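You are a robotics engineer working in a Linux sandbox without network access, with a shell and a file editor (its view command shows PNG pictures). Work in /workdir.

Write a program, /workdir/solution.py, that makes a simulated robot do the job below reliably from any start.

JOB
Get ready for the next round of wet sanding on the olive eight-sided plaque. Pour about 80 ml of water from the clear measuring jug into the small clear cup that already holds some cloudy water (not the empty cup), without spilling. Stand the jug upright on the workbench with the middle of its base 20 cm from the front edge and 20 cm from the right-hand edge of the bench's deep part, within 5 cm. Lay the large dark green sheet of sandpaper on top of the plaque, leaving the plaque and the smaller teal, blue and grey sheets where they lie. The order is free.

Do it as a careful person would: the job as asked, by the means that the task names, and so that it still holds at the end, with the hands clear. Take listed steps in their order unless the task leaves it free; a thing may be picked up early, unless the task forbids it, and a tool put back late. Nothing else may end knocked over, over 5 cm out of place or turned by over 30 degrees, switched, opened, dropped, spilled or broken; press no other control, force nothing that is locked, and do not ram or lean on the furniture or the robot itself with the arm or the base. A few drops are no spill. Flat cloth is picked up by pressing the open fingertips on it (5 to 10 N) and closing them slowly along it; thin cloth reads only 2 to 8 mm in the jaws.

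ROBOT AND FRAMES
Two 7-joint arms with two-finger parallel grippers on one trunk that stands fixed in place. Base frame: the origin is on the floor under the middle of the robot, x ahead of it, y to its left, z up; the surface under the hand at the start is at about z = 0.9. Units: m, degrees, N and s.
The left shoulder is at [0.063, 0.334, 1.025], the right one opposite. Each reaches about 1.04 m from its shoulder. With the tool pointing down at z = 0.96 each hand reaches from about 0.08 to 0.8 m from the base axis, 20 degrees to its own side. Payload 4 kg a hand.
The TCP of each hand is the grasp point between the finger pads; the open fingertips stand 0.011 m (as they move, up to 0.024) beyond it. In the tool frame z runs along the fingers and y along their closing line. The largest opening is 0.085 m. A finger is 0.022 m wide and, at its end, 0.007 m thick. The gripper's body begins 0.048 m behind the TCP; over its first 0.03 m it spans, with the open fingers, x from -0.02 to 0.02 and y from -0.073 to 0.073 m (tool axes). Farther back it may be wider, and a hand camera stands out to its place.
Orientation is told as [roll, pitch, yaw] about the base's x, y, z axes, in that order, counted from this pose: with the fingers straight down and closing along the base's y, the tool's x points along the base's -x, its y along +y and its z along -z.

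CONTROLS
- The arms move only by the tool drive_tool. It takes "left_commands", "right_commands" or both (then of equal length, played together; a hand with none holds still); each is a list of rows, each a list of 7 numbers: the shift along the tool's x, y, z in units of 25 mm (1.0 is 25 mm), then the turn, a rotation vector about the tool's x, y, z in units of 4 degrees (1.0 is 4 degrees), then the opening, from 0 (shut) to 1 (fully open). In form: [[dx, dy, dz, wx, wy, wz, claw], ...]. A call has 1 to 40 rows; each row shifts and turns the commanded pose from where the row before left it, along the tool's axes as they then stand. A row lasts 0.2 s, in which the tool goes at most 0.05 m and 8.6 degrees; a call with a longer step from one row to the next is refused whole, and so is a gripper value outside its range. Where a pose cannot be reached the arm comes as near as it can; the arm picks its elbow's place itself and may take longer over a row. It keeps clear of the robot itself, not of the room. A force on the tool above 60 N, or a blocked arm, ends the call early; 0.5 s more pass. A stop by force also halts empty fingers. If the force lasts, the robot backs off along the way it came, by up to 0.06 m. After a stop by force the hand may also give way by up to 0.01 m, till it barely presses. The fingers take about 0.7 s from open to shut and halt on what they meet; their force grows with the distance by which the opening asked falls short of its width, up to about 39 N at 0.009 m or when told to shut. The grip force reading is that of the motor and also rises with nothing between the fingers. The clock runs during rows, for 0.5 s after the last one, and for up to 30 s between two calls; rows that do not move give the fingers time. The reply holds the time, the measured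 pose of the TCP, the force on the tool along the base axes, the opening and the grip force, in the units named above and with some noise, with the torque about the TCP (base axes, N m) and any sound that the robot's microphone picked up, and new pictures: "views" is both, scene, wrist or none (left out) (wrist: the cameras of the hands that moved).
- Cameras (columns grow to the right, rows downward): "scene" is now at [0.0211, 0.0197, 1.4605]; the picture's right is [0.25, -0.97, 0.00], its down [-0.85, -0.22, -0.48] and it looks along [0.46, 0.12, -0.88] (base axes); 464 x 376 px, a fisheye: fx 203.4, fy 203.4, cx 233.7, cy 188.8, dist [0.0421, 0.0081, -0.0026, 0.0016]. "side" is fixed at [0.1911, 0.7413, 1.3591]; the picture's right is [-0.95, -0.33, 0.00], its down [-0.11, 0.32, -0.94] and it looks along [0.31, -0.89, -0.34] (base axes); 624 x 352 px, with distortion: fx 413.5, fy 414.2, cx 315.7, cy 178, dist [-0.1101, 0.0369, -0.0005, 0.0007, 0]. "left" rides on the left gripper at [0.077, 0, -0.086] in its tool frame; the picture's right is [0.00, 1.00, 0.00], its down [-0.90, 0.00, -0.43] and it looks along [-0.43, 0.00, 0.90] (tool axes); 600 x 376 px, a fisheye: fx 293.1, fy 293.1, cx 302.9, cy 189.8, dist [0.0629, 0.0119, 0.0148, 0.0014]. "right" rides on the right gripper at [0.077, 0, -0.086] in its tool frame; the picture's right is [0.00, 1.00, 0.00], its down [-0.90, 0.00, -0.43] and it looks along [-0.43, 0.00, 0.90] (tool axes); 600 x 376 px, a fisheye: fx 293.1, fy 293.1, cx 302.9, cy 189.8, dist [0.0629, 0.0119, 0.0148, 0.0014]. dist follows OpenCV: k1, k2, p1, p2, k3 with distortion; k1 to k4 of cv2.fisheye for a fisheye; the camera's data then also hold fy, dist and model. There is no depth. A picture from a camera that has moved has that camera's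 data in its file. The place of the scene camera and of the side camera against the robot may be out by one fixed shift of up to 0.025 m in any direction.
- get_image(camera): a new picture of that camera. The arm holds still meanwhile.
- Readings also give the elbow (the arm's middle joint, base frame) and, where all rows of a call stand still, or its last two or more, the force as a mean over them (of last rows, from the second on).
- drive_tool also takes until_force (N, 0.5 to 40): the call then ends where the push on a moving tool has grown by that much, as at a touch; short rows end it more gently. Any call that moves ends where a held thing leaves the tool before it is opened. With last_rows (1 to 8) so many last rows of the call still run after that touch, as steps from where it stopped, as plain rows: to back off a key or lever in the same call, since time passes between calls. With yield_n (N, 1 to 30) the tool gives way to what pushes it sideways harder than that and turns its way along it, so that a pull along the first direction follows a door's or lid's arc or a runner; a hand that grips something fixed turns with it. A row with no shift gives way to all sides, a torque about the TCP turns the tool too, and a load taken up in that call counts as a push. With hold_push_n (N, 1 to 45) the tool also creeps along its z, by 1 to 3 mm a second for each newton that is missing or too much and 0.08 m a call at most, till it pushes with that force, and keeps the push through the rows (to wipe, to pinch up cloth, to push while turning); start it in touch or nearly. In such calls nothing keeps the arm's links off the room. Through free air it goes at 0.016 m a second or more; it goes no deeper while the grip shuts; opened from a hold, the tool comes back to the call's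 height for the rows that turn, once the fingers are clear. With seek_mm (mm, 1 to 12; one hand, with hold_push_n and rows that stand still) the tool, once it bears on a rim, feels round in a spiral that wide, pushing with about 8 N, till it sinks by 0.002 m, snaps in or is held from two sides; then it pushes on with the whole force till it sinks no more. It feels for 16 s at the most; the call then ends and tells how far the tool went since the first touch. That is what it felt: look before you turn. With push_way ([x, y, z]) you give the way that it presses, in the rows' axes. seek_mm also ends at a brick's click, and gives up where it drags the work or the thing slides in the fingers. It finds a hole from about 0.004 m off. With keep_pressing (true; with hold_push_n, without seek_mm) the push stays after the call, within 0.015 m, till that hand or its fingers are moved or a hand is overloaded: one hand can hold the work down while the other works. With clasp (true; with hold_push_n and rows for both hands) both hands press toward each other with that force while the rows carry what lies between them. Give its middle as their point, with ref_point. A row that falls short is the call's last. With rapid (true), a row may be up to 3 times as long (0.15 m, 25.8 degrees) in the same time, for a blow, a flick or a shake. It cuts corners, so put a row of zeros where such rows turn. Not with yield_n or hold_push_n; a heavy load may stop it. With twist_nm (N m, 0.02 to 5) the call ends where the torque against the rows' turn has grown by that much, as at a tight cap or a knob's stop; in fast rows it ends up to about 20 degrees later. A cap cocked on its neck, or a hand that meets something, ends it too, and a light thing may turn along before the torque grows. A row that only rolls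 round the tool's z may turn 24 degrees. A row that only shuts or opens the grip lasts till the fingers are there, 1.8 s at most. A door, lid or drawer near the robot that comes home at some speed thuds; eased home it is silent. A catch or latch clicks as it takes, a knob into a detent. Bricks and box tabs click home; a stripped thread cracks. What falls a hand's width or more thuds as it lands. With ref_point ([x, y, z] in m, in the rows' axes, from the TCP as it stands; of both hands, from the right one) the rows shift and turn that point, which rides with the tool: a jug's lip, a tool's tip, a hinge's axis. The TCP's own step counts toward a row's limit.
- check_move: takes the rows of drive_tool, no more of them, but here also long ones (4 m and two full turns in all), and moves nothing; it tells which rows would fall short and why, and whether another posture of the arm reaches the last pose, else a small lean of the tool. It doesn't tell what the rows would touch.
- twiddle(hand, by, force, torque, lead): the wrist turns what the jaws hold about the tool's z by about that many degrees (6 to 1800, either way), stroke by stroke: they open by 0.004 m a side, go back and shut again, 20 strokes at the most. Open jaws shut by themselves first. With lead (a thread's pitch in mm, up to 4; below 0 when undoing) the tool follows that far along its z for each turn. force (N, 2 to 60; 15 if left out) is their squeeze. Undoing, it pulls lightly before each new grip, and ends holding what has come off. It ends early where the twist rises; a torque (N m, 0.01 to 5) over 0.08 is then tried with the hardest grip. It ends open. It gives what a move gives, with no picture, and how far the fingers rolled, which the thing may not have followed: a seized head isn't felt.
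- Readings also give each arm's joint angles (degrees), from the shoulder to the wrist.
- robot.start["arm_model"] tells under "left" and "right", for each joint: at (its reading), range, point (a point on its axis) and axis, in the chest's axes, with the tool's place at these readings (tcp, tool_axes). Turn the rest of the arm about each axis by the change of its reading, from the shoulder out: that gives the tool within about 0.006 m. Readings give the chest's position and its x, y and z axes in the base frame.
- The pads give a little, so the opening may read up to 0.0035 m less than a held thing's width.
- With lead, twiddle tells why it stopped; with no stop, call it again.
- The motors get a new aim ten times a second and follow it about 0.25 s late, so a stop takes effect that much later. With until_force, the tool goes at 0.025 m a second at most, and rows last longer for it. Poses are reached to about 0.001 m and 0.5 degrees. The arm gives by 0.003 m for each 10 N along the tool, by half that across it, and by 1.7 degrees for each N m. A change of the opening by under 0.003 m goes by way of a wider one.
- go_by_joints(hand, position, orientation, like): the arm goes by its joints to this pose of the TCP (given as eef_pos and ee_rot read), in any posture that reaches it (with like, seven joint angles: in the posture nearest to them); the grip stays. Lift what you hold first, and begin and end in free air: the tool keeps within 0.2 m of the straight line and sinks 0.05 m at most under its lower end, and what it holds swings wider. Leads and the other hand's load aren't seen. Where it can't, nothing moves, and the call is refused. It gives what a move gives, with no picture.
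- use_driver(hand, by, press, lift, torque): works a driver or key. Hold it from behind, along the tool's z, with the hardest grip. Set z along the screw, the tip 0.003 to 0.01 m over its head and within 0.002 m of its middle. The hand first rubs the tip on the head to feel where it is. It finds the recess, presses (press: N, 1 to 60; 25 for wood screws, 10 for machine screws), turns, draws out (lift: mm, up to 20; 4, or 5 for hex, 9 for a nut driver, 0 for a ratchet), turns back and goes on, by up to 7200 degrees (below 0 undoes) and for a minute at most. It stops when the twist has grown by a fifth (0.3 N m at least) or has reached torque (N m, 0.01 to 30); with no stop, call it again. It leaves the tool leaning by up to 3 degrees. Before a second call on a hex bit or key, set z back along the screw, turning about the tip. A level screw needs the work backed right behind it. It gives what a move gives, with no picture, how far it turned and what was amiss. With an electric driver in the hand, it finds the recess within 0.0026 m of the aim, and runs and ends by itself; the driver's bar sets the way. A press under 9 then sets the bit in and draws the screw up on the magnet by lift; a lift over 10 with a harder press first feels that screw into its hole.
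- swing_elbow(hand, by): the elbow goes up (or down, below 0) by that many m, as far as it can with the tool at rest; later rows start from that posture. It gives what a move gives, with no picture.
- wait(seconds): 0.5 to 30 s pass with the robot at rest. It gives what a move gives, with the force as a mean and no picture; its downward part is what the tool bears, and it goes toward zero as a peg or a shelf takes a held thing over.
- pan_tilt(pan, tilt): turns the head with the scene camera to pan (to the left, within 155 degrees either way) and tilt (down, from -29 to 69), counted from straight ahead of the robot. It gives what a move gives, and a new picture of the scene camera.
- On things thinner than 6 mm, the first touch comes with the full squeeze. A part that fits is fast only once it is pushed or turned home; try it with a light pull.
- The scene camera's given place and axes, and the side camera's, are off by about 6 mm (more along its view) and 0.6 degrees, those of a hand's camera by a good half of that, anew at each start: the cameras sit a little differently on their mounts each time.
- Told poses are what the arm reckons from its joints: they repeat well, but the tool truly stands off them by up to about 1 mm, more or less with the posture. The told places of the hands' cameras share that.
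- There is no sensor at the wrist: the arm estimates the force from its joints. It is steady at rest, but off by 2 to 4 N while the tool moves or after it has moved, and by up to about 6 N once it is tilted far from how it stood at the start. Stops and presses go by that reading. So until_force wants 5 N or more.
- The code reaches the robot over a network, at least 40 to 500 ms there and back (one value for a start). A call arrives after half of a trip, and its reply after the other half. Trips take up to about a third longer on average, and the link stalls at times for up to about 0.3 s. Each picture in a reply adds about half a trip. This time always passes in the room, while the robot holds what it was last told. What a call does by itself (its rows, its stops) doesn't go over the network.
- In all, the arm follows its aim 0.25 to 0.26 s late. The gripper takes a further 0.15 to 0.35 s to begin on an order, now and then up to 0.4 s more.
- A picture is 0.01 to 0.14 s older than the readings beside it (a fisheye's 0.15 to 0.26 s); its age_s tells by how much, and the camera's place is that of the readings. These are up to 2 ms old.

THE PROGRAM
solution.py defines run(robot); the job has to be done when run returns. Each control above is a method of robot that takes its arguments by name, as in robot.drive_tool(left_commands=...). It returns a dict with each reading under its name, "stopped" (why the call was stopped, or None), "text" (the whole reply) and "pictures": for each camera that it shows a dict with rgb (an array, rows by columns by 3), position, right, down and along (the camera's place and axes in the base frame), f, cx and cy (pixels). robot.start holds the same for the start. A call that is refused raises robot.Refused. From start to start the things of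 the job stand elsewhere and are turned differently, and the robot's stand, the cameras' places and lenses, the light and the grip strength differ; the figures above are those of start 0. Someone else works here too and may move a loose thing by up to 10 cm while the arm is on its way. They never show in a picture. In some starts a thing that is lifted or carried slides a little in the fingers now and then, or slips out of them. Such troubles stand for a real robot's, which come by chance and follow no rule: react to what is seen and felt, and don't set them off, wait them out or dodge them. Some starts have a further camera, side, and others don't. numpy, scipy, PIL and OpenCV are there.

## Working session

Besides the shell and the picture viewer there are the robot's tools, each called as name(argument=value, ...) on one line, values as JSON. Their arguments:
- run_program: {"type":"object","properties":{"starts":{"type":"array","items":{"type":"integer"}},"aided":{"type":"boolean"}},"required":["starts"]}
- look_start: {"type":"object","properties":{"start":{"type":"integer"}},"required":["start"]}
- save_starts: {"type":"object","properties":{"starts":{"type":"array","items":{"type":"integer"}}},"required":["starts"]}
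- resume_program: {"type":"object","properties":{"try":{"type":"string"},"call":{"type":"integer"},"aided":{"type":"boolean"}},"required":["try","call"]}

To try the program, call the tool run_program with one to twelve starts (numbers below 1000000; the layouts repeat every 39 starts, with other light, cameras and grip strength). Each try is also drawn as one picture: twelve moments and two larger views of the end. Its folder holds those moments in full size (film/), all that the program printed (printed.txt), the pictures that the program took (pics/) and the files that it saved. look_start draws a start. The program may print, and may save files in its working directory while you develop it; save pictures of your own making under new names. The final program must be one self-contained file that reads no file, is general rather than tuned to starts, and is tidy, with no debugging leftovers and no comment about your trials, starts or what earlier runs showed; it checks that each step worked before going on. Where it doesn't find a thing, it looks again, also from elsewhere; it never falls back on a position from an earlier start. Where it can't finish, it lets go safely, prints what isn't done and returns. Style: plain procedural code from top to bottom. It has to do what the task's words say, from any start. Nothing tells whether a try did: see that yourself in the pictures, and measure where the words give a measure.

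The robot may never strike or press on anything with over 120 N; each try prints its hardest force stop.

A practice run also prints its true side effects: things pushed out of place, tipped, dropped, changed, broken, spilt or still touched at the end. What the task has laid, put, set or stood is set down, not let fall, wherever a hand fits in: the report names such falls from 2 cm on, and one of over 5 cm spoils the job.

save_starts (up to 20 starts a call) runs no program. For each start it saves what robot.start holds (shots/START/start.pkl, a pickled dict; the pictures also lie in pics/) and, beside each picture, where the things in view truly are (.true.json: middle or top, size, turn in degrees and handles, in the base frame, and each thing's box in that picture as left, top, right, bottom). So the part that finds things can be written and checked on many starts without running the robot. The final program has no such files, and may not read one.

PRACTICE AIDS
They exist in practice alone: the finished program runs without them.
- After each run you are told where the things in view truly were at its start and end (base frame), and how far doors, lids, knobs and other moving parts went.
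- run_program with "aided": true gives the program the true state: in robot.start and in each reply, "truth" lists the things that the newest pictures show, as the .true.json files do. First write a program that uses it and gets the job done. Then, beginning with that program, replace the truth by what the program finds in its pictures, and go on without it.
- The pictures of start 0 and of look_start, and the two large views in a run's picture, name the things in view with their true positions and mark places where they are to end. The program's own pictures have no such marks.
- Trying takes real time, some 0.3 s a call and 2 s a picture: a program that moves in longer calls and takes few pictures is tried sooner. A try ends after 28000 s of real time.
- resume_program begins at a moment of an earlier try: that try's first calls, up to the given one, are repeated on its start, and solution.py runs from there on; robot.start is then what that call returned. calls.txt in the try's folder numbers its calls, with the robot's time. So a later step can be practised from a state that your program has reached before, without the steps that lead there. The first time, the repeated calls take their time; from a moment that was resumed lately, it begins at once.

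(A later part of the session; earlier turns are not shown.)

```bash
cd /workdir; cat solution.py | sed -n 1,520p
```

```text
"""Pour 80 ml from the jug into the cloudy cup, stand the jug on its spot, lay the green sheet on the plaque."""
from itertools import product

import cv2
import numpy as np
from scipy.optimize import least_squares
from scipy.spatial.distance import cdist
from scipy.spatial.transform import Rotation

# The job (ml, m).
AMOUNT, AMOUNT_SLACK = 80, 6
SPOT_FROM_EDGES = 0.2

# The room: the bench top, and the square ahead of the robot in which things are looked for.
BENCH_Z, BENCH_DEPTH = 0.9, 0.72
UP = np.array([0.0, 0.0, 1.0])
SEARCH_MIDDLE, SEARCH_REACH = np.array([0.64, 0.0, BENCH_Z]), 0.48

# The robot (m and degrees; tool frame where it applies).
HANDS = ("left", "right")
OTHER = {"left": "right", "right": "left"}
SHOULDER = {"left": np.array([0.063, 0.334, 1.025]), "right": np.array([0.063, -0.334, 1.025])}
UPPER_ARM, FOREARM, WRIST_TO_TCP = 0.421, 0.314, 0.31
TOOL_DOWN = np.diag([-1.0, 1.0, -1.0])
CAMERA_AT, CAMERA_DIP = np.array([0.077, 0.0, -0.086]), 25.5
FULL_OPENING, FINGERTIP = 0.085, 0.023
HAND_BALLS = np.array([[0, -0.04, -0.06, 0.03], [0, 0.04, -0.06, 0.03], [0, 0, -0.01, 0.035],
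                       [0, 0, -0.13, 0.048], [0, 0, -0.2, 0.055], [0.075, 0, -0.1, 0.036]])

# The things (m). The inner radius of a vessel is given as its growth with height and its value at the bench.
JUG_HEIGHT, JUG_RIM, JUG_FOOT, JUG_LIP, JUG_HANDLE = 0.125, 0.05, 0.0415, 0.06, 0.082
JUG_INSIDE = (0.087, 0.0381)
CUP_HEIGHT, CUP_RIM = 0.071, 0.0395
CUP_INSIDE = (0.15, 0.0264)
SHEET_HALVES = (0.0635, 0.054)
SHEET_OUTLINE = np.array([(1, 1), (-1, 1), (-1, -1), (1, -1)]) * SHEET_HALVES
PLAQUE_HEIGHT = 0.014
PLAQUE_OUTLINE = np.array([(0.092, 0.03), (0.045, 0.051), (-0.045, 0.051), (-0.092, 0.03),
                           (-0.092, -0.03), (-0.045, -0.051), (0.045, -0.051), (0.092, -0.03)])

# The way of working.
HANDLE_AT_SPOT = -18        # azimuth of the jug's handle at which the right hand takes it from the side
SAG, SAG_PIXELS = 2.7, 4    # how far the jug hangs over in that grip, and its scale sinks in the camera's picture
SLIDE_PER_PIXEL = 0.00058   # how far it has slid down in the fingers for each further pixel
READY_TILT = 41             # tilt at which the jug waits over the cup
BRIM_TILT = 47.7            # tilt at which the water of the full jug reaches the lip
ML_PER_DEGREE = 11.7        # what the jug can hold less for each further degree
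ML_PER_POUR_DEGREE = 8.3    # what runs out in one timed pour for each degree past the brim
PINCH_OPENING, PINCH_FLAP = 0.5, 0.026
SHEET_LEAN = 25             # lean of the hand at which the pinched sheet is nearly level
SHEET_HANG = 0.07           # how far the pinched sheet hangs below the hand
TRAVEL_HEIGHT = 0.2         # height at which an empty hand clears the things on the bench
SURE = 0.5                  # the score from which a thing counts as seen

# What the program knows.
readings = {}
claw = {hand: 1.0 for hand in HANDS}
mounts = {hand: np.zeros(6) for hand in HANDS}
wood_tones = {}
grain_seen = []
grain_pairs = []
place, heading, candidates = {}, {}, {}
water = {"jug": 0.068, "cup": 0.026}
cup_volumes = []


# ---------------------------------------------------------------- geometry

def level(azimuth):
    """The level unit vector with this azimuth."""
    return np.array([np.cos(np.radians(azimuth)), np.sin(np.radians(azimuth)), 0.0])


def azimuth_of(vector):
    return np.degrees(np.arctan2(vector[1], vector[0]))


def wrap(angle):
    return (angle + 180.0) % 360.0 - 180.0


def apart(a, b):
    """The level distance between two points."""
    return np.hypot(a[0] - b[0], a[1] - b[1])


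def on_bench(point):
    return np.array([point[0], point[1], BENCH_Z])


def turn(axis, angle):
    return Rotation.from_rotvec(np.radians(angle) * np.asarray(axis)).as_matrix()


def pointing(azimuth, pitch):
    """Tool axes with the fingers along an azimuth, pitched down, and the camera on the upper side."""
    c, s = np.cos(np.radians(pitch)), np.sin(np.radians(pitch))
    x, z = s * level(azimuth) + c * UP, c * level(azimuth) - s * UP
    return np.stack([x, np.cross(z, x), z], axis=1)


def shifted(pose, by):
    return pose[0] + by, pose[1]


def drawn_back(pose, distance):
    return shifted(pose, -distance * pose[1][:, 2])


def posture(hand, pose, bend=None):
    """Joint angles for a pose with the elbow straight up; bend is 1 for a wrist bent down, -1 for one bent up."""
    arm = drawn_back(pose, WRIST_TO_TCP)[0] - SHOULDER[hand]
    length, azimuth = np.linalg.norm(arm), azimuth_of(arm)
    slope = np.degrees(np.arcsin(arm[2] / length))
    upper, fore = (np.degrees(np.arccos(np.clip((length**2 + a**2 - b**2) / (2 * length * a), -1, 1)))
                   for a, b in ((UPPER_ARM, FOREARM), (FOREARM, UPPER_ARM)))
    wrist = pointing(azimuth, fore - slope).T @ pose[1]
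    if bend is None:
        bend = 1 if abs(azimuth_of(-wrist[:, 2])) < 110 else -1
    first, last = azimuth_of(-bend * wrist[:, 2]), -azimuth_of(bend * wrist[2])
    sign = 1 if hand == "right" else -1
    return [sign * azimuth, 90 - slope - upper, 0.0, upper + fore,
            -sign * first, bend * np.degrees(np.arccos(np.clip(wrist[2, 2], -1, 1))), -sign * last]


def reachable(hand, pose):
    """Whether the arm takes this pose with its elbow up and some room left in its joints."""
    joints = posture(hand, pose)
    return 27 < joints[3] < 138 and abs(joints[5]) < 108 and abs(joints[6]) < 160


def viewing(hand, target, height, dip, turned=0):
    """A pose whose camera looks at the target from this height, as near that dip and side as the arm reaches."""
    for steeper, aside in sorted(product(range(-45, 31, 3), range(-39, 40, 3)), key=np.linalg.norm):
        azimuth, slope = azimuth_of(target - SHOULDER[hand]) + turned + 2 * aside, max(dip + steeper, 30)
        sight, axes = pointing(azimuth, slope)[:, 2], pointing(azimuth, slope - CAMERA_DIP)
        pose = target + height * sight / sight[2] - axes @ CAMERA_AT, axes
        if reachable(hand, pose):
            return pose
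    raise RuntimeError(f"the {hand} camera cannot get a view of {np.round(target, 2)}")


def twist(hand, pose):
    """How far the wrist is rolled from having the camera on the arm's outer side."""
    return wrap(azimuth_of(pose[1][:, 1]) + 90 - azimuth_of(pose[0] - SHOULDER[hand]))


# ---------------------------------------------------------------- moving

def note(reply):
    readings.update(reply)
    return reply


def pose_of(hand):
    axes = Rotation.from_euler("xyz", readings[hand + "_ee_rot"], degrees=True).as_matrix()
    return np.array(readings[hand + "_eef_pos"]), axes @ TOOL_DOWN


def at(hand, pose, within=0.012):
    point, axes = pose_of(hand)
    return np.linalg.norm(point - pose[0]) < within and np.trace(axes.T @ pose[1]) > 2.99


def holding(hand):
    return claw[hand] == 0 and readings[hand + "_width"] > 0.0008


def rows_through(hand, start, poses, step, swing):
    """Rows that lead through the poses, each of at most `step` m and `swing` degrees."""
    rows, (point, axes) = [], start
    for to_point, to_axes in poses:
        rotation = Rotation.from_matrix(axes.T @ to_axes).as_rotvec(degrees=True)
        count = int(max(np.linalg.norm(to_point - point) / step, np.linalg.norm(rotation) / swing)) + 1
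        for _ in range(count):
            shift = axes.T @ (to_point - point) / count
            rows.append(np.r_[shift / 0.025, rotation / count / 4, claw[hand]].tolist())
            axes = axes @ Rotation.from_rotvec(rotation / count, degrees=True).as_matrix()
        point = to_point
    return rows


def move(robot, hand, poses, step=0.04, swing=7.0, **options):
    """Drive through the poses. Tells whether the hand got to the last one; only a guarded move may stop short."""
    rows = rows_through(hand, pose_of(hand), poses, step, swing)
    for first in range(0, len(rows), 40):
        if note(robot.drive_tool(**{hand + "_commands": rows[first:first + 40]}, **options))["stopped"]:
            return False
    return at(hand, poses[-1])


def aloft(hand, pose, height):
    """The pose raised to a height over the bench, and drawn in as far as the arm needs."""
    rise = max(BENCH_Z + height - pose[0][2], 0)
    inward = -level(azimuth_of(pose[0] - SHOULDER[hand]))
    for share in np.arange(0, 1.5, 0.1):
        raised = shifted(pose, rise * (UP + share * inward))
        if posture(hand, raised)[3] > 24:
            break
    return raised


def travel(robot, hand, pose, bend=None):
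    """Take the hand to a pose, over the things on the bench, and with the elbow kept up and away from the walls."""
    height = TRAVEL_HEIGHT + SHEET_HANG * holding(hand)
    here, there = aloft(hand, pose_of(hand), height), aloft(hand, pose, height)
    if np.linalg.norm(pose_of(hand)[0] - pose[0]) > 0.04 or np.trace(here[1].T @ there[1]) < 2.9:
        if here[0][2] > pose_of(hand)[0][2] + 0.01:
            move(robot, hand, [here])
        try:
            angles = Rotation.from_matrix(there[1] @ TOOL_DOWN).as_euler("xyz", degrees=True)
            note(robot.go_by_joints(hand=hand, position=there[0].tolist(), orientation=angles.tolist(),
                                    like=[float(angle) for angle in posture(hand, there, bend)]))
        except robot.Refused:
            move(robot, hand, [there])
        if not at(hand, there, 0.03):
            return False
    if not at(hand, pose, 0.003):
        move(robot, hand, [pose])
    return at(hand, pose)


def park(robot, hand):
    azimuth = 35 if hand == "left" else -8
    pose = SHOULDER[hand] + 0.42 * level(azimuth) + 0.16 * UP, pointing(azimuth, 65)
    if not (at(hand, pose) or travel(robot, hand, pose) or travel(robot, hand, pose)):
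        raise RuntimeError(f"the {hand} hand cannot get out of the way")


def set_claw(robot, hand, opening):
    claw[hand] = opening
    return note(robot.drive_tool(**{hand + "_commands": [[0, 0, 0, 0, 0, 0, opening]]}))[hand + "_width"]


def ease_claw(robot, hand, opening, way=(0, 0, 0), **options):
    """Change the opening slowly while the hand shifts along `way` as far as each finger moves."""
    for _ in range(6):
        now = readings[hand + "_width"] / FULL_OPENING
        stages = np.repeat(np.linspace(now, opening, int(abs(opening - now) / 0.05) + 1)[1:], 3)
        if len(stages) == 0:
            break
        step = pose_of(hand)[1].T @ way * abs(opening - now) * FULL_OPENING / 2 / len(stages)
        rows = [np.r_[step / 0.025, 0, 0, 0, stage].tolist() for stage in stages]
        if not note(robot.drive_tool(**{hand + "_commands": rows}, **options))["stopped"]:
            break
    return set_claw(robot, hand, opening)


def let_go(robot, hand):
    """If the hand still holds something, lower it till it rests, and leave it there."""
    if holding(hand):
        here = pose_of(hand)
        move(robot, hand, [(on_bench(here[0]), here[1])], step=0.008, until_force=9)
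        ease_claw(robot, hand, 0.35)
        move(robot, hand, [drawn_back(pose_of(hand), 0.065)], step=0.01)


# ---------------------------------------------------------------- cameras

def lens_radius(picture, angle):
    return angle * np.polyval([*picture["dist"][3::-1], 1.0], angle**2)


def pixels_of(picture, points):
    """Where points of the base frame lie in a fisheye picture."""
    x, y, z = np.moveaxis((points - picture["position"]) @ picture["axes"], -1, 0)
    across = np.hypot(x, y) + 1e-12
    scale = lens_radius(picture, np.arctan2(across, z)) / across
    return np.stack([picture["cx"] + picture["f"] * x * scale, picture["cy"] + picture["fy"] * y * scale], axis=-1)


def points_at(picture, pixels, height):
    """Where the rays through pixels meet a level plane at this height over the bench."""
    x, y = (pixels[:, 0] - picture["cx"]) / picture["f"], (pixels[:, 1] - picture["cy"]) / picture["fy"]
    across, angles = np.hypot(x, y) + 1e-12, np.linspace(0, 1.6, 400)
    angle = np.interp(across, lens_radius(picture, angles), angles)
    rays = np.stack([x / across * np.sin(angle), y / across * np.sin(angle), np.cos(angle)], 1) @ picture["axes"].T
    return picture["position"] + rays * (BENCH_Z + height - picture["position"][2]) / rays[:, 2:]


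def plan_grid(centre, reach, cell, height=0.0):
    """A square of points round a centre, with x along the rows and y along the columns."""
    steps = cell * np.arange(-round(reach / cell), round(reach / cell) + 1)
    x, y = np.meshgrid(centre[0] + steps, centre[1] + steps, indexing="ij")
    return np.stack([x, y, np.full_like(x, BENCH_Z + height)], axis=-1)


def tones_at(picture, points):
    """The tones (logarithms of green, red / green and blue / green) at a 2-D array of points, and which are seen."""
    u, v = np.moveaxis(pixels_of(picture, points).astype(np.float32), -1, 0)
    tones = cv2.remap(picture["tones"], u, v, cv2.INTER_LINEAR, borderMode=cv2.BORDER_REPLICATE)
    return tones, cv2.remap(picture["clear"], u, v, cv2.INTER_NEAREST) > 0


def remounted(picture, errors):
    """The picture with its camera shifted and turned, in its own axes, from where it was told to be."""
    (place, axes), error = picture["told"], errors[picture["hand"]]
    return {**picture, "position": place + axes @ error[:3], "axes": axes @ Rotation.from_rotvec(error[3:]).as_matrix()}


def developed(raw, hand):
    """A hand camera's picture with its tones, its true place and a mask of what the fingers leave clear."""
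    red, green, blue = np.moveaxis(np.log(cv2.GaussianBlur(np.float32(raw["rgb"]), (0, 0), 0.7) + 6), -1, 0)
    told = np.array(raw["position"]), np.stack([raw["right"], raw["down"], raw["along"]], axis=1)
    picture = remounted({**raw, "hand": hand, "told": told}, mounts)
    picture["tones"] = np.dstack([green, red - green, blue - green])
    point, axes = pose_of(hand)
    half = readings[hand + "_width"] / 2
    picture["clear"] = np.ones(green.shape, np.uint8)
    for side in (-1, 1):
        finger = [(x, side * (half + y), z) for x in (-0.013, 0.013) for y, z in
                  ((-0.003, 0.026 - 6 * half**2), (0.012, 0.026 - 6 * half**2), (-0.003, -0.05), (0.016, -0.05))]
        linkage = [(x, side * y, z) for x in (-0.018, 0.018) for y, z in
                   ((half, -0.02), (half + 0.032, -0.024), (0.068, -0.06), (0.0, -0.06))]
        for part in (finger, linkage):
            outline = np.int32(pixels_of(picture, point + np.array(part) @ axes.T))
            cv2.fillConvexPoly(picture["clear"], cv2.convexHull(outline), 0)
    if hand not in wood_tones:
        tones, seen = tones_at(picture, plan_grid(picture["position"], 0.3, 0.005))
        wood_tones[hand] = np.median(tones[seen & (tones[..., 1] >= np.percentile(tones[seen, 1], 50))], axis=0)
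    picture["wood"] = wood_tones[hand]
    return picture


def match_grain(picture):
    """Pair marks in the bench's grain between this picture and the earlier ones."""
    grid = plan_grid(points_at(picture, np.array([[picture["cx"], picture["cy"]]]), 0)[0], 0.3, 0.001)
    tones, seen = tones_at(picture, grid)
    grain = np.uint8(np.clip(128 + 400 * (tones[..., 0] - cv2.GaussianBlur(tones[..., 0], (0, 0), 12)), 0, 255))
    wood = cv2.GaussianBlur(tones[..., 1], (0, 0), 4) > picture["wood"][1] - 0.08
    bare = cv2.erode(np.uint8(seen & wood), np.ones((13, 13)))
    marks, looks = cv2.SIFT_create(nfeatures=2500).detectAndCompute(grain, bare)
    if len(marks) < 20:
        return
    spots = grid[0, 0] + 0.001 * np.array([(mark.pt[1], mark.pt[0], 0) for mark in marks])
    for other, other_spots, other_looks in grain_seen:
        pairs = np.array([(m.queryIdx, m.trainIdx) for m in cv2.BFMatcher(crossCheck=True).match(looks, other_looks)])
        pairs = pairs[np.linalg.norm(spots[pairs[:, 0]] - other_spots[pairs[:, 1]], axis=1) < 0.03]
        here, there = spots[pairs[:, 0]], other_spots[pairs[:, 1]]
        alike = cdist(here - there, here - there) < 0.0015 + 0.02 * cdist(here, here)
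        agreeing = alike.sum(axis=1) > max(8, len(here) / 5)
        if agreeing.sum() > 8:
            grain_pairs.append((picture, pixels_of(picture, here[agreeing]), other, pixels_of(other, there[agreeing])))
    grain_seen.append((picture, spots, looks))


def refine_mounts():
    """Learn how the cameras really sit on the hands: the bench's grain must lie alike in all their pictures."""
    def misfit(errors):
        trial = dict(zip(HANDS, errors.reshape(2, 6)))
        misfits = [errors / np.tile([0.004, 0.004, 0.004, 0.006, 0.006, 0.006], 2)]
        for a, in_a, b, in_b in grain_pairs:
            gaps = 1000 * (points_at(remounted(a, trial), in_a, 0) - points_at(remounted(b, trial), in_b, 0))
            misfits.append(np.arcsinh(gaps[:, :2]).ravel() * np.sqrt(12 / (len(gaps) + 30)))
        return np.concatenate(misfits)

    errors = least_squares(misfit, np.concatenate([mounts[hand] for hand in HANDS]), x_scale=0.003).x
    mounts.update(zip(HANDS, errors.reshape(2, 6)))


def look(robot, hand, learn=False):
    note(robot.wait(seconds=0.5))
    picture = developed(robot.get_image(camera=hand)["pictures"][hand], hand)
    if learn and len(grain_seen) < 14:
        match_grain(picture)
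        refine_mounts()
    return remounted(picture, mounts)


# ---------------------------------------------------------------- finding things in pictures

def ring_scores(picture, centre, reach, cell, radius, height):
    """For each point of a grid, how well the picture's edges follow a level circle round it."""
    pad = round(radius / cell) + 3
    tones, seen = tones_at(picture, plan_grid(centre, (round(reach / cell) + pad) * cell, cell, height))
    tones = cv2.GaussianBlur(tones, (0, 0), max(0.0008 / cell, 0.7)) * np.float32([1, 2.5, 2])
    along_x, along_y = np.gradient(tones, 1000 * cell, axis=(0, 1))
    slopes = along_x + 1j * along_y
    edges = seen * (slopes**2).sum(axis=2) / ((abs(slopes)**2).sum(axis=2) + 0.02**2)
    offsets = plan_grid([0, 0], pad * cell, cell) @ [1, 1j, 0]
    ring = np.exp(-0.5 * ((abs(offsets) - radius) / (0.8 * cell))**2)
    kernel = ring / ring.sum() * np.exp(2j * np.angle(offsets))
    scores = sum(cv2.filter2D(np.float32(part(edges)), -1, part(kernel)) for part in (np.real, np.imag))
    return scores[pad:-pad, pad:-pad]


def find_rings(pictures, rings, centre, reach):
    """The foot of the upright axis near a point round which the pictures show these circles best, and how well."""
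    for cell in (0.002, 0.0007):
        scores = sum(weight * ring_scores(picture, centre, reach, cell, radius, height)
                     for picture in pictures for radius, height, weight in rings)
        centre = plan_grid(centre, reach, cell)[np.unravel_index(scores.argmax(), scores.shape)]
        reach = 3 * cell
    return centre, scores.max() / len(pictures)


def find_surface(picture, centre, reach, heights, radii):
    """The middle of the round water surface that has one of these heights and radii, and how well it is seen."""
    scores = np.array([ring_scores(picture, centre, reach, 0.0007, r, h) for h, r in zip(heights, radii)])
    points = np.array([plan_grid(centre, reach, 0.0007, height) for height in heights])
    weights = np.maximum(scores - scores.max() + 0.08, 0)
    return np.average(points.reshape(-1, 3), axis=0, weights=weights.ravel()), scores.max()


def find_handle(pictures, jug):
    """The azimuth of the jug's handle and its lead over other azimuths.

    Handle and spout both pale what lies under them, on opposite sides; the handle reaches farther out.
    """
    azimuths = np.arange(360)
    outward, sideways = (np.array([level(a + quarter) for a in azimuths]) for quarter in (0, 90))
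    out, across = np.linspace(0.058, 0.079, 8)[:, None, None, None], np.linspace(-0.018, 0.018, 19)[:, None]
    points = jug + 0.108 * UP + out * outward[:, None] + across * sideways[:, None]
    scores = np.zeros(360)
    for picture in pictures:
        tones, seen = tones_at(picture, points.reshape(-1, len(across), 3))
        overexposed = tones[..., 0] + tones[..., 1] > np.log(243)
        colour = np.where(overexposed, 0.17, abs(tones[..., 1] - picture["wood"][1] + 0.17))
        flanks = [np.where(seen[:, side].all(axis=1), colour[:, side].mean(axis=1), 0.17)
                  for side in (slice(3), slice(-3, None))]
        paler = np.clip(np.minimum(*flanks) - colour[:, 5:-5].mean(axis=1), -0.005, 0.06) * seen[:, 5:-5].all(axis=1)
        inner, outer = paler.reshape(2, 4, 360).mean(axis=1)
        scores += 2 * np.minimum(outer, 2 * inner + 0.01) + inner + np.roll(inner, 180)
    near = abs(wrap(azimuths - scores.argmax())) < 14
    weights = near * np.maximum(scores - 0.5 * scores.max(), 0)
    return azimuth_of(weights @ outward), scores.max() - max(scores[~near].max(), 0)


def find_jug(pictures, near, reach):
    rings = [(np.polyval(JUG_INSIDE, water["jug"]), water["jug"], 0.7),
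             (JUG_RIM, JUG_HEIGHT, 0.15), (JUG_FOOT, 0.006, 0.15)]
    jug, score = find_rings(pictures, rings, near, reach)
    return jug, 0.0, score


def find_cup(pictures, near, reach):
    rings = [(np.polyval(CUP_INSIDE, water["cup"]), water["cup"], 0.6),
             (CUP_RIM - 0.002, CUP_HEIGHT, 0.2), (CUP_RIM + 0.002, CUP_HEIGHT, 0.2)]
    cup, score = find_rings(pictures, rings, near, reach)
    return cup, 0.0, score


def likeness(pictures, colour, points):
    """From -1 to 1, how far the points look like bare "wood", "green" or "olive"; 0 where no picture shows them."""
    total, count = 0, 0
    for picture in pictures:
        tones, seen = tones_at(picture, points)
        _, red, blue = np.moveaxis(tones - picture["wood"], -1, 0)
        wood = (red + 0.09) / 0.04
        green = np.minimum((-red - 0.14) / 0.05, (-0.36 * red - blue) / 0.03)
        olive = np.maximum(np.minimum((-blue - 0.2) / 0.08, (0.22 - red) / 0.05), np.minimum(-wood, 0))
        like = {"wood": wood, "green": green, "olive": olive}[colour]
        total, count = total + seen * np.clip(like, -1, 1), count + seen
    return np.float32(total / np.maximum(count, 1))


def find_shape(pictures, colour, inside, outside, height, centre, reach, turns):
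    """Where, turned how and how well an outline is filled with a colour which the outline round it lacks."""
    for cell in (0.004, 0.001):
        pad = round(np.linalg.norm(outside, axis=1).max() / cell) + 1
        grid = plan_grid(centre, (round(reach / cell) + pad) * cell, cell, height)
        like, fits = likeness(pictures, colour, grid), []
        for angle in turns:
            marks = np.zeros((2 * pad + 1, 2 * pad + 1))
            for mark, outline in ((-1, outside), (1, inside)):
                corners = outline @ turn(UP, angle)[:2, :2].T / cell + pad
                cv2.fillPoly(marks, [np.int32(np.round(corners[:, ::-1]))], mark)
            scores = cv2.filter2D(like, -1, marks / abs(marks).sum())[pad:-pad, pad:-pad]
            fits.append((grid[pad:, pad:][np.unravel_index(scores.argmax(), scores.shape)], angle, scores.max()))
        centre, angle, score = max(fits, key=lambda fit: fit[2])
        reach, turns = 3 * cell, angle + np.arange(-8, 9, 2)
    return centre - height * UP, angle, score


def find_sheet(pictures, near, reach):
    height = 0.003 + PLAQUE_HEIGHT * ("plaque" in place and apart(near, place["plaque"]) < 0.07)
    return find_shape(pictures, "green", SHEET_OUTLINE, 1.3 * SHEET_OUTLINE, height, near, reach, range(0, 180, 10))


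def find_plaque(pictures, near, reach):
    """The plaque, of which the sheet and the hand may hide more than half."""
    plaque, angle, score = find_shape(pictures, "olive", PLAQUE_OUTLINE, 1.06 * PLAQUE_OUTLINE, PLAQUE_HEIGHT,
                                      near, reach, range(0, 180, 10))
    return plaque, angle, score + 0.4


def find_corner(pictures, near, reach):
    """The front right corner of the bench's deep part."""
    inside = np.array([(0, 0), (0.2, 0), (0.2, 0.03), (0.03, 0.03), (0.03, 0.2), (0, 0.2)])
    outside = np.array([(0, 0), (0.2, 0), (0.2, -0.03), (-0.03, -0.03), (-0.03, 0.2), (0, 0.2)])
    corner, angle, score = find_shape(pictures, "wood", inside, outside, 0.0, near, reach, range(-20, 21, 10))
    return corner, angle, score - 0.08


FINDERS = {"jug": find_jug, "cup": find_cup, "plaque": find_plaque, "sheet": find_sheet}


# ---------------------------------------------------------------- looking for things

def survey(robot, names, turned=0):
    """Look over the whole bench with both hands' cameras and list the likeliest places of the things."""
    views = {"right": [(0.39, -0.1, 0.36, 88, -20), (0.42, -0.03, 0.29, 68, 35), (0.72, -0.15, 0.32, 65, -5)],
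             "left": [(0.45, 0.24, 0.38, 88, 15), (0.45, 0.2, 0.29, 68, -45), (0.75, 0.16, 0.32, 65, 5)]}
    pictures = []
    for hand in views:
        park(robot, OTHER[hand])
        for x, y, height, dip, side in views[hand]:
            travel(robot, hand, viewing(hand, np.array([x, y, BENCH_Z]), height, dip, side + turned))
            pictures.append(look(robot, hand, learn=True))
    pictures = [remounted(picture, mounts) for picture in pictures]
    tiles = plan_grid(SEARCH_MIDDLE, SEARCH_REACH * 2 / 3, SEARCH_REACH * 2 / 3).reshape(-1, 3)
    for name in names:
        finds = sorted((FINDERS[name](pictures, tile, SEARCH_REACH / 3) for tile in tiles), key=lambda find: -find[2])
        place[name], heading[name] = finds[0][:2]
        candidates[name] = [find[0] for find in finds if apart(find[0], place[name]) > 0.1][:2]
    return pictures


def find_spot(robot):
    """Survey the bench and give the place where the jug is to stand."""
```

```bash
cd /workdir; cat solution.py | sed -n 520,960p
```

```text
    """Survey the bench and give the place where the jug is to stand."""
    for turned in (0, 20, -20):
        corner, angle, score = find_corner(survey(robot, FINDERS, turned), SEARCH_MIDDLE, SEARCH_REACH)
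        if score > SURE:
            return corner + SPOT_FROM_EDGES * (level(angle) + level(angle + 90))
    raise RuntimeError("the corner of the bench was not found")


def sighted(name, pictures):
    """Whether the pictures show a thing near its last place; if so, its place is brought up to date."""
    found, angle, score = FINDERS[name](pictures, place[name], 0.14)
    if name == "jug":
        angle, lead = find_handle(pictures, found)
        score *= lead > 0.022 or len(pictures) > 2
    if score > SURE:
        place[name], heading[name], candidates[name] = found, angle, []
    return score > SURE


def locate(robot, name):
    """Find a thing from close above: where it last was, from other sides, at other places, and by a new survey."""
    dip = 90 if name == "jug" else 72
    for count in range(8):
        guess, pictures = place[name], []
        hand = "left" if holding("right") or (guess[1] > 0.11 and not holding("left")) else "right"
        park(robot, OTHER[hand])
        for lower, turned in ((0, 0), (15, 35), (15, -35)):
            travel(robot, hand, viewing(hand, guess, 0.315, dip - lower, turned))
            if claw[hand] < 1:
                set_claw(robot, hand, 1.0)
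            pictures.append(look(robot, hand, learn=True))
            if sighted(name, pictures) or (len(pictures) > 1 and sighted(name, pictures[-1:])):
                if apart(place[name], guess) < 0.04:
                    return place[name], heading[name], pictures
                break
        else:
            if candidates[name]:
                place[name] = candidates[name].pop(0)
            else:
                survey(robot, [name], 20 - 5 * count)
    raise RuntimeError(f"the {name} was not found")


def jug_is_at(robot, hand, foot, within):
    """Whether the hand's camera sees the jug's water where it is with the jug's foot at this point."""
    middle = foot + water["jug"] * UP
    heights = water["jug"] + np.arange(-0.002, foot[2] - BENCH_Z + 0.0025, 0.001)
    radii = np.full_like(heights, np.polyval(JUG_INSIDE, water["jug"]))
    surface, score = find_surface(look(robot, hand), middle, 0.02, heights, radii)
    return score > 0.3 and np.linalg.norm(surface - middle) < within


# ---------------------------------------------------------------- standing the jug on its spot

def plan_rim_grip(jug, handle, spot):
    """The best hand, grip and turn for taking the jug by its rim to the spot, ready to be taken by the handle."""
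    plans = []
    for hand, side, across in product(HANDS, (-120, -105, -90, -75, -60, -45, 45, 60, 75, 90, 105, 120), (-90, 90)):
        outward = level(handle + side)
        point = jug + (JUG_RIM - 0.0015) * outward + (JUG_HEIGHT - 0.007) * UP
        taper = turn(np.cross(UP, outward), 4.5)
        grips = [(point, taper @ pointing(handle + side + across, pitch)) for pitch in range(90, 54, -5)]
        grip = next((g for g in grips if reachable(hand, g) and reachable(hand, shifted(g, 0.08 * UP))), None)
        if grip is None or abs(twist(hand, grip)) > 130:
            continue
        for angle in wrap(HANDLE_AT_SPOT - handle) + np.arange(-360, 361, 20):
            end = spot + turn(UP, angle) @ (point - jug), turn(UP, angle) @ grip[1]
            sweep = azimuth_of(end[0] - SHOULDER[hand]) - azimuth_of(point - SHOULDER[hand])
            end_twist = twist(hand, grip) + angle - sweep
            if abs(end_twist) < 135 and reachable(hand, end) and reachable(hand, shifted(end, 0.08 * UP)):
                cost = (5 * abs(wrap(handle + angle - HANDLE_AT_SPOT)) + 2 * np.degrees(np.arccos(-grip[1][2, 2]))
                        + 0.3 * max(abs(twist(hand, grip)), abs(end_twist)) + 0.3 * abs(abs(side) - 85))
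                plans.append((cost, hand, grip, angle))
    if not plans:
        raise RuntimeError("no hand reaches the jug's rim")
    return min(plans, key=lambda plan: plan[0])[1:]


def carry_by_rim(robot, hand, grip, jug, spot, angle):
    """Carry the jug low over the bench and round the cup, and set it down at the spot or where the move stopped."""
    shares = np.linspace(0, 1, 13)
    berth = min(0.15, apart(jug, place["cup"]), apart(spot, place["cup"]))
    feet = [jug + (spot - jug) * min(1.0, 1.5 * share) for share in shares]
    feet = [foot + max(berth - apart(foot, place["cup"]), 0) * level(azimuth_of(foot - place["cup"])) for foot in feet]
    lift = (0.017 + PLAQUE_HEIGHT * any(apart(foot, place["plaque"]) < 0.16 for foot in feet)) * UP
    way = [(foot + lift + turn(UP, angle * share) @ (grip[0] - jug), turn(UP, angle * share) @ grip[1])
           for foot, share in zip(feet, shares)]
    if move(robot, hand, way[:1], step=0.006) and jug_is_at(robot, hand, jug + lift, 0.014):
        move(robot, hand, way[1:], step=0.015, swing=5)
    here = pose_of(hand)
    move(robot, hand, [shifted(here, (grip[0][2] - 0.001 - here[0][2]) * UP)], step=0.004, until_force=9)
    place["jug"] = on_bench(here[0] + here[1] @ grip[1].T @ (jug - grip[0]))


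def stand_jug(robot, spot, handle_slack):
    """See to it that the jug stands on the spot, with its handle within some degrees of HANDLE_AT_SPOT."""
    for _ in range(8):
        jug, handle, _ = locate(robot, "jug")
        if apart(jug, spot) < 0.02 and abs(wrap(handle - HANDLE_AT_SPOT)) <= handle_slack:
            return jug, handle
        hand, grip, angle = plan_rim_grip(jug, handle, spot)
        park(robot, OTHER[hand])
        set_claw(robot, hand, 0.5)
        if not (travel(robot, hand, shifted(grip, 0.06 * UP)) and jug_is_at(robot, hand, jug, 0.008)):
            continue
        if move(robot, hand, [grip], until_force=10) and jug_is_at(robot, hand, jug, 0.01):
            if 0.002 < set_claw(robot, hand, 0.0) < 0.01:
                carry_by_rim(robot, hand, grip, jug, spot, angle)
            ease_claw(robot, hand, 0.35)
        move(robot, hand, [shifted(pose_of(hand), 0.07 * UP)], step=0.02)
    raise RuntimeError("the jug could not be brought to its spot")


# ---------------------------------------------------------------- pouring

def take_handle(robot, spot):
    """Grip the handle from the side, with one finger inside it, so that the jug cannot swing in the fingers."""
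    for _ in range(4):
        jug, handle = stand_jug(robot, spot, 10)
        grip = drawn_back((jug + JUG_HANDLE * level(handle) + 0.08 * UP, pointing(handle + 90, 10)), 0.009)
        park(robot, "left")
        set_claw(robot, "right", 0.34)
        ready = drawn_back(grip, 0.065)
        above = ready[0] + 0.11 * UP, pointing(handle + 90, 38)
        if not (travel(robot, "right", above, bend=-1) and jug_is_at(robot, "right", jug, 0.015)):
            continue
        if not (move(robot, "right", [ready], step=0.025, swing=5) and jug_is_at(robot, "right", jug, 0.007)):
            continue
        if move(robot, "right", [grip], step=0.01) and jug_is_at(robot, "right", jug, 0.01):
            if 0.005 < set_claw(robot, "right", 0.0) < 0.015:
                return grip
        leave_handle(robot)
    raise RuntimeError("the jug's handle could not be gripped")


def leave_handle(robot):
    ease_claw(robot, "right", 0.34)
    move(robot, "right", [drawn_back(pose_of("right"), 0.065)], step=0.015)


def pouring_pose(grip, cup, tilt, slide):
    """The pose of the hand that holds the jug at a tilt, its lip over the cup and its wall clear of the cup's rim."""
    spout = azimuth_of(cup - SHOULDER["right"]) + np.interp(apart(cup, SHOULDER["right"]), [0.58, 0.85], [115, 90])
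    height = CUP_HEIGHT + min(0.009 + 0.038 / np.tan(np.radians(max(tilt, 1))), 0.025 + JUG_HEIGHT)
    lip = place["jug"] - JUG_LIP * level(heading["jug"]) + (JUG_HEIGHT - slide) * UP
    turned = turn(level(spout + 90), tilt) @ turn(UP, spout - heading["jug"] - 180)
    return (cup + height * UP + 0.002 * level(spout) + turned @ (grip[0] - lip),
            turn(level(spout + 90), -SAG) @ turned @ grip[1])


def red_marks(picture):
    red = picture["tones"][..., 1]
    return np.clip(cv2.GaussianBlur(red, (0, 0), 1) - cv2.GaussianBlur(red, (0, 0), 4), 0, 0.06)


def note_scale(robot):
    """The red scale on the gripped jug's far wall, and its place in the right camera's picture, before the lift."""
    picture = look(robot, "right")
    u, v = np.int32(pixels_of(picture, place["jug"] + 0.048 * level(heading["jug"] + 80) + 0.1 * UP))
    return red_marks(picture)[v - 25:v + 25, u - 40:u + 40], np.array([u - 40, v - 25])


def jug_slide(robot, scale):
    """How far the held jug has slid down in the fingers, or None if it no longer sits well enough to pour from."""
    matches = cv2.matchTemplate(red_marks(look(robot, "right")), scale[0], cv2.TM_CCOEFF_NORMED)
    _, score, _, corner = cv2.minMaxLoc(matches)
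    aside, down = corner - scale[1]
    return SLIDE_PER_PIXEL * (down - SAG_PIXELS) if score > 0.4 and abs(aside) < 14 and -3 < down < 22 else None


def volume_in_cup(robot, cup):
    """The water in the cup (ml) as the left camera sees it, or None if the cup is not seen at this place."""
    heights = np.arange(0.02, 0.065, 0.001)
    rim_edges = [(CUP_RIM + side, CUP_HEIGHT, 0.5) for side in (-0.002, 0.002)]
    taper, radius = CUP_INSIDE
    for _ in range(3):
        note(robot.wait(seconds=1.0))
        picture = look(robot, "left")
        rim, rim_score = find_rings([picture], rim_edges, cup, 0.008)
        surface, score = find_surface(picture, rim, 0.0014, heights, radius + taper * heights)
        if score > 0.4 and rim_score > 0.3 and apart(rim, cup) < 0.008:
            return 1e6 * np.pi * ((radius + taper * (surface[2] - BENCH_Z))**3 - radius**3) / (3 * taper)
    return None


def note_volume(volume):
    """Note how much the cup holds now, and bring the water levels of cup and jug up to date."""
    gain = 1e-6 * (volume - cup_volumes[-1]) if cup_volumes else 0.0
    cup_volumes.append(volume)
    for name, (taper, radius), change in (("cup", CUP_INSIDE, gain), ("jug", JUG_INSIDE, -gain)):
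        water[name] = (np.cbrt((radius + taper * water[name])**3 + 3 * taper * change / np.pi) - radius) / taper


def poured():
    return cup_volumes[-1] - cup_volumes[0] if cup_volumes else 0.0


def pour_rounds(robot, grip, scale, cup):
    """Pour in brisk rounds, each sized by what the last one gave. Tells whether the cup was seen to have its amount."""
    bias = 0.0
    for count in range(7):
        volume = volume_in_cup(robot, cup)
        if volume is None:
            return False
        if count > 0:
            bias += (cup_volumes[-1] - volume) / ML_PER_POUR_DEGREE
        note_volume(volume)
        missing = AMOUNT - poured()
        if missing < AMOUNT_SLACK:
            return True
        slide = jug_slide(robot, scale)
        if slide is None:
            return False
        wanted = missing if missing < 45 else 0.65 * missing
        brim = BRIM_TILT + poured() / ML_PER_DEGREE + bias
        tilts = [brim - 2] + 8 * [brim + wanted / ML_PER_POUR_DEGREE] + [brim - 2, READY_TILT]
        note_volume(volume + wanted)
        if not move(robot, "right", [pouring_pose(grip, cup, tilt, slide) for tilt in tilts], swing=4.1):
            return False
    return False


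def pour(robot, spot):
    """Pour the amount into the cup under the left hand's camera. The jug goes back to the spot whatever happens."""
    for turned in 2 * (-5, 5, -15):
        cup = locate(robot, "cup")[0]
        grip = take_handle(robot, spot)
        scale = note_scale(robot)
        way = [shifted(grip, 0.02 * UP)]
        try:
            slide = jug_slide(robot, scale) if move(robot, "right", way, step=0.006) else None
            if slide is None:
                continue
            way += [shifted(grip, 0.1 * UP), pouring_pose(grip, cup, 0, slide)]
            if not move(robot, "right", way[1:], step=0.015, swing=3):
                continue
            travel(robot, "left", viewing("left", cup + 0.05 * UP, 0.172, 38, turned))
            slide = jug_slide(robot, scale)
            if slide is None or not sighted("cup", [look(robot, "left")]) or apart(place["cup"], cup) > 0.02:
                continue
            way += [pouring_pose(grip, place["cup"], tilt, slide) for tilt in (15, 22, 30, READY_TILT)]
            if move(robot, "right", way[3:], step=0.012, swing=2.5) and pour_rounds(robot, grip, scale, place["cup"]):
                return
        finally:
            put_back(robot, grip, way)
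    raise RuntimeError(f"about {poured():.0f} ml have gone in")


def put_back(robot, grip, way):
    """Take the jug back along the way it came, stand it down and leave its handle."""
    nearest = int(np.argmin([np.linalg.norm(pose[0] - pose_of("right")[0]) for pose in way]))
    if not at("right", way[nearest], 0.004):
        move(robot, "right", [way[nearest]], step=0.015, swing=4)
    park(robot, "left")
    if readings["right_width"] > 0.003:
        move(robot, "right", way[nearest::-1], step=0.015, swing=3)
    if at("right", way[0]):
        move(robot, "right", [shifted(grip, -0.001 * UP)], step=0.004, until_force=9)
    leave_handle(robot)


# ---------------------------------------------------------------- the sheet

def clearance(pose, spot):
    """The least gap between the hand at a pose and the jug, the cup or the wall behind the bench."""
    balls = pose[0] + HAND_BALLS[:, :3] @ pose[1].T
    gaps = [spot[0] - SPOT_FROM_EDGES + BENCH_DEPTH - balls[:, 0]]
    for foot, radius, height in ((place["jug"], JUG_LIP, JUG_HEIGHT), (place["cup"], CUP_RIM, CUP_HEIGHT),
                                 (place["jug"] + 0.072 * level(heading["jug"]), 0.018, JUG_HEIGHT)):
        beside = np.maximum(np.linalg.norm((balls - foot)[:, :2], axis=1) - radius, 0)
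        gaps.append(np.hypot(beside, np.maximum(balls[:, 2] - BENCH_Z - height, 0)))
    return (np.array(gaps) - HAND_BALLS[:, 3]).min()


def over_plaque(points):
    along, across, _ = np.moveaxis(abs((points - place["plaque"]) @ turn(UP, heading["plaque"])), -1, 0)
    return across < np.interp(along, *PLAQUE_OUTLINE[1::-1].T, right=0)


def plaque_is_in_place(robot, hand):
    """Whether all that the hand's camera sees past the held sheet agrees with the plaque's last place."""
    grid = plan_grid(place["plaque"], 0.16, 0.003, PLAQUE_HEIGHT)
    olive = likeness([look(robot, hand)], "olive", grid)
    return olive[over_plaque(grid)].sum() > 0.75 * olive[olive > 0].sum()


def clutter(pictures, points):
    """The share of the points that are not bare bench."""
    return (1 - likeness(pictures, "wood", points).mean()) / 2


def peeled(pose, inward, rise):
    """The pinching hand raised along an arc about the sheet's far edge, so that this edge drags nothing along."""
    return shifted(pose, rise * UP + min(rise, SHEET_HANG)**2 / (4 * SHEET_HALVES[0]) * level(inward))


def plan_pinches(hand, pictures, spot):
    """The ways to pinch the sheet at the middle of an edge, one finger on it and one on bare bench beside it.

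    A pinch leaves a crease, so an edge that has one already is preferred.
    """
    plans = []
    for edge, side in product(range(4), (-1, 1)):
        inward, half = heading["sheet"] + 90 * edge, SHEET_HALVES[edge % 2]
        middle = place["sheet"] - half * level(inward)
        tip = middle + (PINCH_FLAP - FULL_OPENING * PINCH_OPENING / 2) * level(inward)
        beside = middle - 0.015 * level(inward) + np.linspace(-0.05, 0.05, 11)[None, :, None] * level(inward + 90)
        uneven = over_plaque(middle - 0.015 * level(inward)) != over_plaque(middle + PINCH_FLAP * level(inward))
        fresh = abs(wrap(inward - heading.get("crease", inward))) > 45
        for pitch in range(90, 59, -3):
            grip = drawn_back((tip, pointing(inward - 90 * side, pitch)), FINGERTIP)
            if reachable(hand, grip) and reachable(hand, peeled(grip, inward, 0.062)) and clearance(grip, spot) > 0.015:
                under_camera = plan_grid(grip[0] + grip[1] @ CAMERA_AT, 0.045, 0.005)
                cost = (200 * clutter(pictures, beside) + 600 * clutter(pictures, under_camera) + 80 * uneven
                        + 70 * fresh + 20 * (edge % 2) + 2 * (90 - pitch) + 0.1 * abs(twist(hand, grip)))
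                plans.append((cost, grip, inward, side, half))
                break
    return plans


def plan_lay(hand, target, lengthwise, side, half, spot):
    """The best way to lay the pinched sheet square on a place.

    Gives its cost, the hand's pose at the touch and before it, the sheet's direction and the hand's lean.
    """
    plans = []
    for inward, lean in product(lengthwise + np.arange(0, 360, 10), range(0, 46, 5)):
        axes = turn(level(inward - 90), lean) @ pointing(inward - 90 * side, 90)
        pose = drawn_back((target - (half - PINCH_FLAP + 0.008) * level(inward), axes), FINGERTIP)
        before = shifted(pose, (0.09 - 0.001 * lean) * UP + 0.0003 * (40 - lean) * level(inward))
        if reachable(hand, pose) and reachable(hand, before) and clearance(pose, spot) > 0.012:
            cost = (abs(lean - SHEET_LEAN) + abs(wrap(4 * (inward - lengthwise))) / 2 + 0.05 * abs(twist(hand, pose))
                    + 1000 * max(0.04 - clearance(pose, spot), 0))
            plans.append((cost, pose, before, inward, lean))
    return min(plans, key=lambda plan: plan[0], default=None)


def touch_down(robot, hand, pose):
    """Lower the hand till the fingertips bear on something near the pose. Tells whether they do."""
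    return not move(robot, hand, [shifted(pose, -0.008 * UP)], step=0.002, until_force=6)


def pinch_sheet(robot, hand, grip, inward):
    """Hold the sheet down with one finger, scoop its edge up against it with the other, and lift it."""
    sheet = place["sheet"]
    set_claw(robot, hand, PINCH_OPENING)
    if not travel(robot, hand, shifted(grip, 0.04 * UP)):
        return False
    found, angle, _ = find_sheet([look(robot, hand)], sheet, 0.12)
    if apart(found, sheet) > 0.012 or abs(wrap(4 * (angle - heading["sheet"]))) > 48:
        return False
    near_plaque = apart(sheet, place["plaque"]) < 0.17
    move(robot, hand, [shifted(grip, (0.012 + PLAQUE_HEIGHT * near_plaque) * UP)], step=0.012)
    touch_down(robot, hand, grip)
    ease_claw(robot, hand, 0.0, level(inward), hold_push_n=7, push_way=(grip[1].T @ -UP).tolist())
    move(robot, hand, [peeled(pose_of(hand), inward, rise) for rise in np.linspace(0.006, 0.085, 14)])
    heading["crease"] = inward
    return holding(hand)


def set_sheet_down(robot, hand, pose, inward, lean):
    """Bring the fingers down till they touch, and draw the outer one out from under the sheet."""
    move(robot, hand, [shifted(pose, 0.014 * UP)], step=0.01)
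    if not touch_down(robot, hand, pose):
        touch_down(robot, hand, shifted(pose, -PLAQUE_HEIGHT * UP))
    move(robot, hand, [shifted(pose_of(hand), 0.002 * UP)])
    ease_claw(robot, hand, 0.4, np.sin(np.radians(lean)) * UP - level(inward))
    move(robot, hand, [shifted(pose_of(hand), 0.045 * UP)], step=0.008)
    heading["crease"] = inward


def carry_sheet(robot, hand, side, half, spot):
    """Lay the pinched sheet on the plaque or else on free bench, where both hands reach it."""
    for _ in range(3):
        plan = plan_lay(hand, place["plaque"] + PLAQUE_HEIGHT * UP, heading["plaque"], side, half, spot)
        if not (plan and travel(robot, hand, plan[2]) and holding(hand)):
            break
        plaque = place["plaque"]
        if not plaque_is_in_place(robot, hand):
            locate(robot, "plaque")
            park(robot, OTHER[hand])
        if apart(plaque, place["plaque"]) < 0.01 and travel(robot, hand, plan[2]) and holding(hand):
            return set_sheet_down(robot, hand, plan[1], *plan[3:])
    rest = max((spot + [-0.03, y, 0] for y in (0.2, 0.1, 0.0, -0.08)),
               key=lambda point: min(0.19, *(apart(point, place[name]) for name in ("jug", "cup", "plaque"))))
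    plan = plan_lay(hand, rest, azimuth_of(rest - SHOULDER[hand]), side, half, spot)
    if holding(hand) and plan and travel(robot, hand, plan[2]):
        set_sheet_down(robot, hand, plan[1], *plan[3:])
    let_go(robot, hand)


def lay_sheet(robot, spot):
    """Bring the sheet onto the plaque, by way of the bench's middle where no one hand reaches both."""
    locate(robot, "plaque")
    for _ in range(9):
        sheet, _, pictures = locate(robot, "sheet")
        if apart(sheet, place["plaque"]) < 0.1 and apart(sheet, locate(robot, "plaque")[0]) < 0.03:
            return
        plans = []
        for hand in HANDS:
            for cost, grip, inward, side, half in plan_pinches(hand, pictures, spot):
                lay = plan_lay(hand, place["plaque"] + PLAQUE_HEIGHT * UP, heading["plaque"], side, half, spot)
                plans.append((cost + (lay[0] if lay else 100), hand, grip, inward, side, half))
        if not plans:
            raise RuntimeError("no hand reaches the sheet")
        _, hand, grip, inward, side, half = min(plans, key=lambda plan: plan[0])
        park(robot, OTHER[hand])
        if pinch_sheet(robot, hand, grip, inward):
            carry_sheet(robot, hand, side, half, spot)
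            place["sheet"] = on_bench(pose_of(hand)[0] - side * 0.055 * pose_of(hand)[1][:, 1])
            candidates["sheet"] = [sheet]
    raise RuntimeError("the sheet could not be brought onto the plaque")


# ---------------------------------------------------------------- the job

def attempt(robot, what, step, *arguments):
    """Do one part of the job. If it fails, say so and empty the hands."""
    try:
        return step(robot, *arguments)
    except (RuntimeError, robot.Refused) as error:
        print(f"Not done: {what} ({error}).")
        for hand in HANDS:
            let_go(robot, hand)
        return None


def run(robot):
    note(robot.start)
    spot = attempt(robot, "the whole job", find_spot)
    if spot is not None:
        attempt(robot, "pouring the water", pour, spot)
        attempt(robot, "standing the jug on its spot", stand_jug, spot, 180)
        attempt(robot, "laying the sheet on the plaque", lay_sheet, spot)
        attempt(robot, "leaving the jug on its spot", stand_jug, spot, 180)
    for hand in HANDS:
        attempt(robot, f"taking the {hand} hand clear", park, hand)
```

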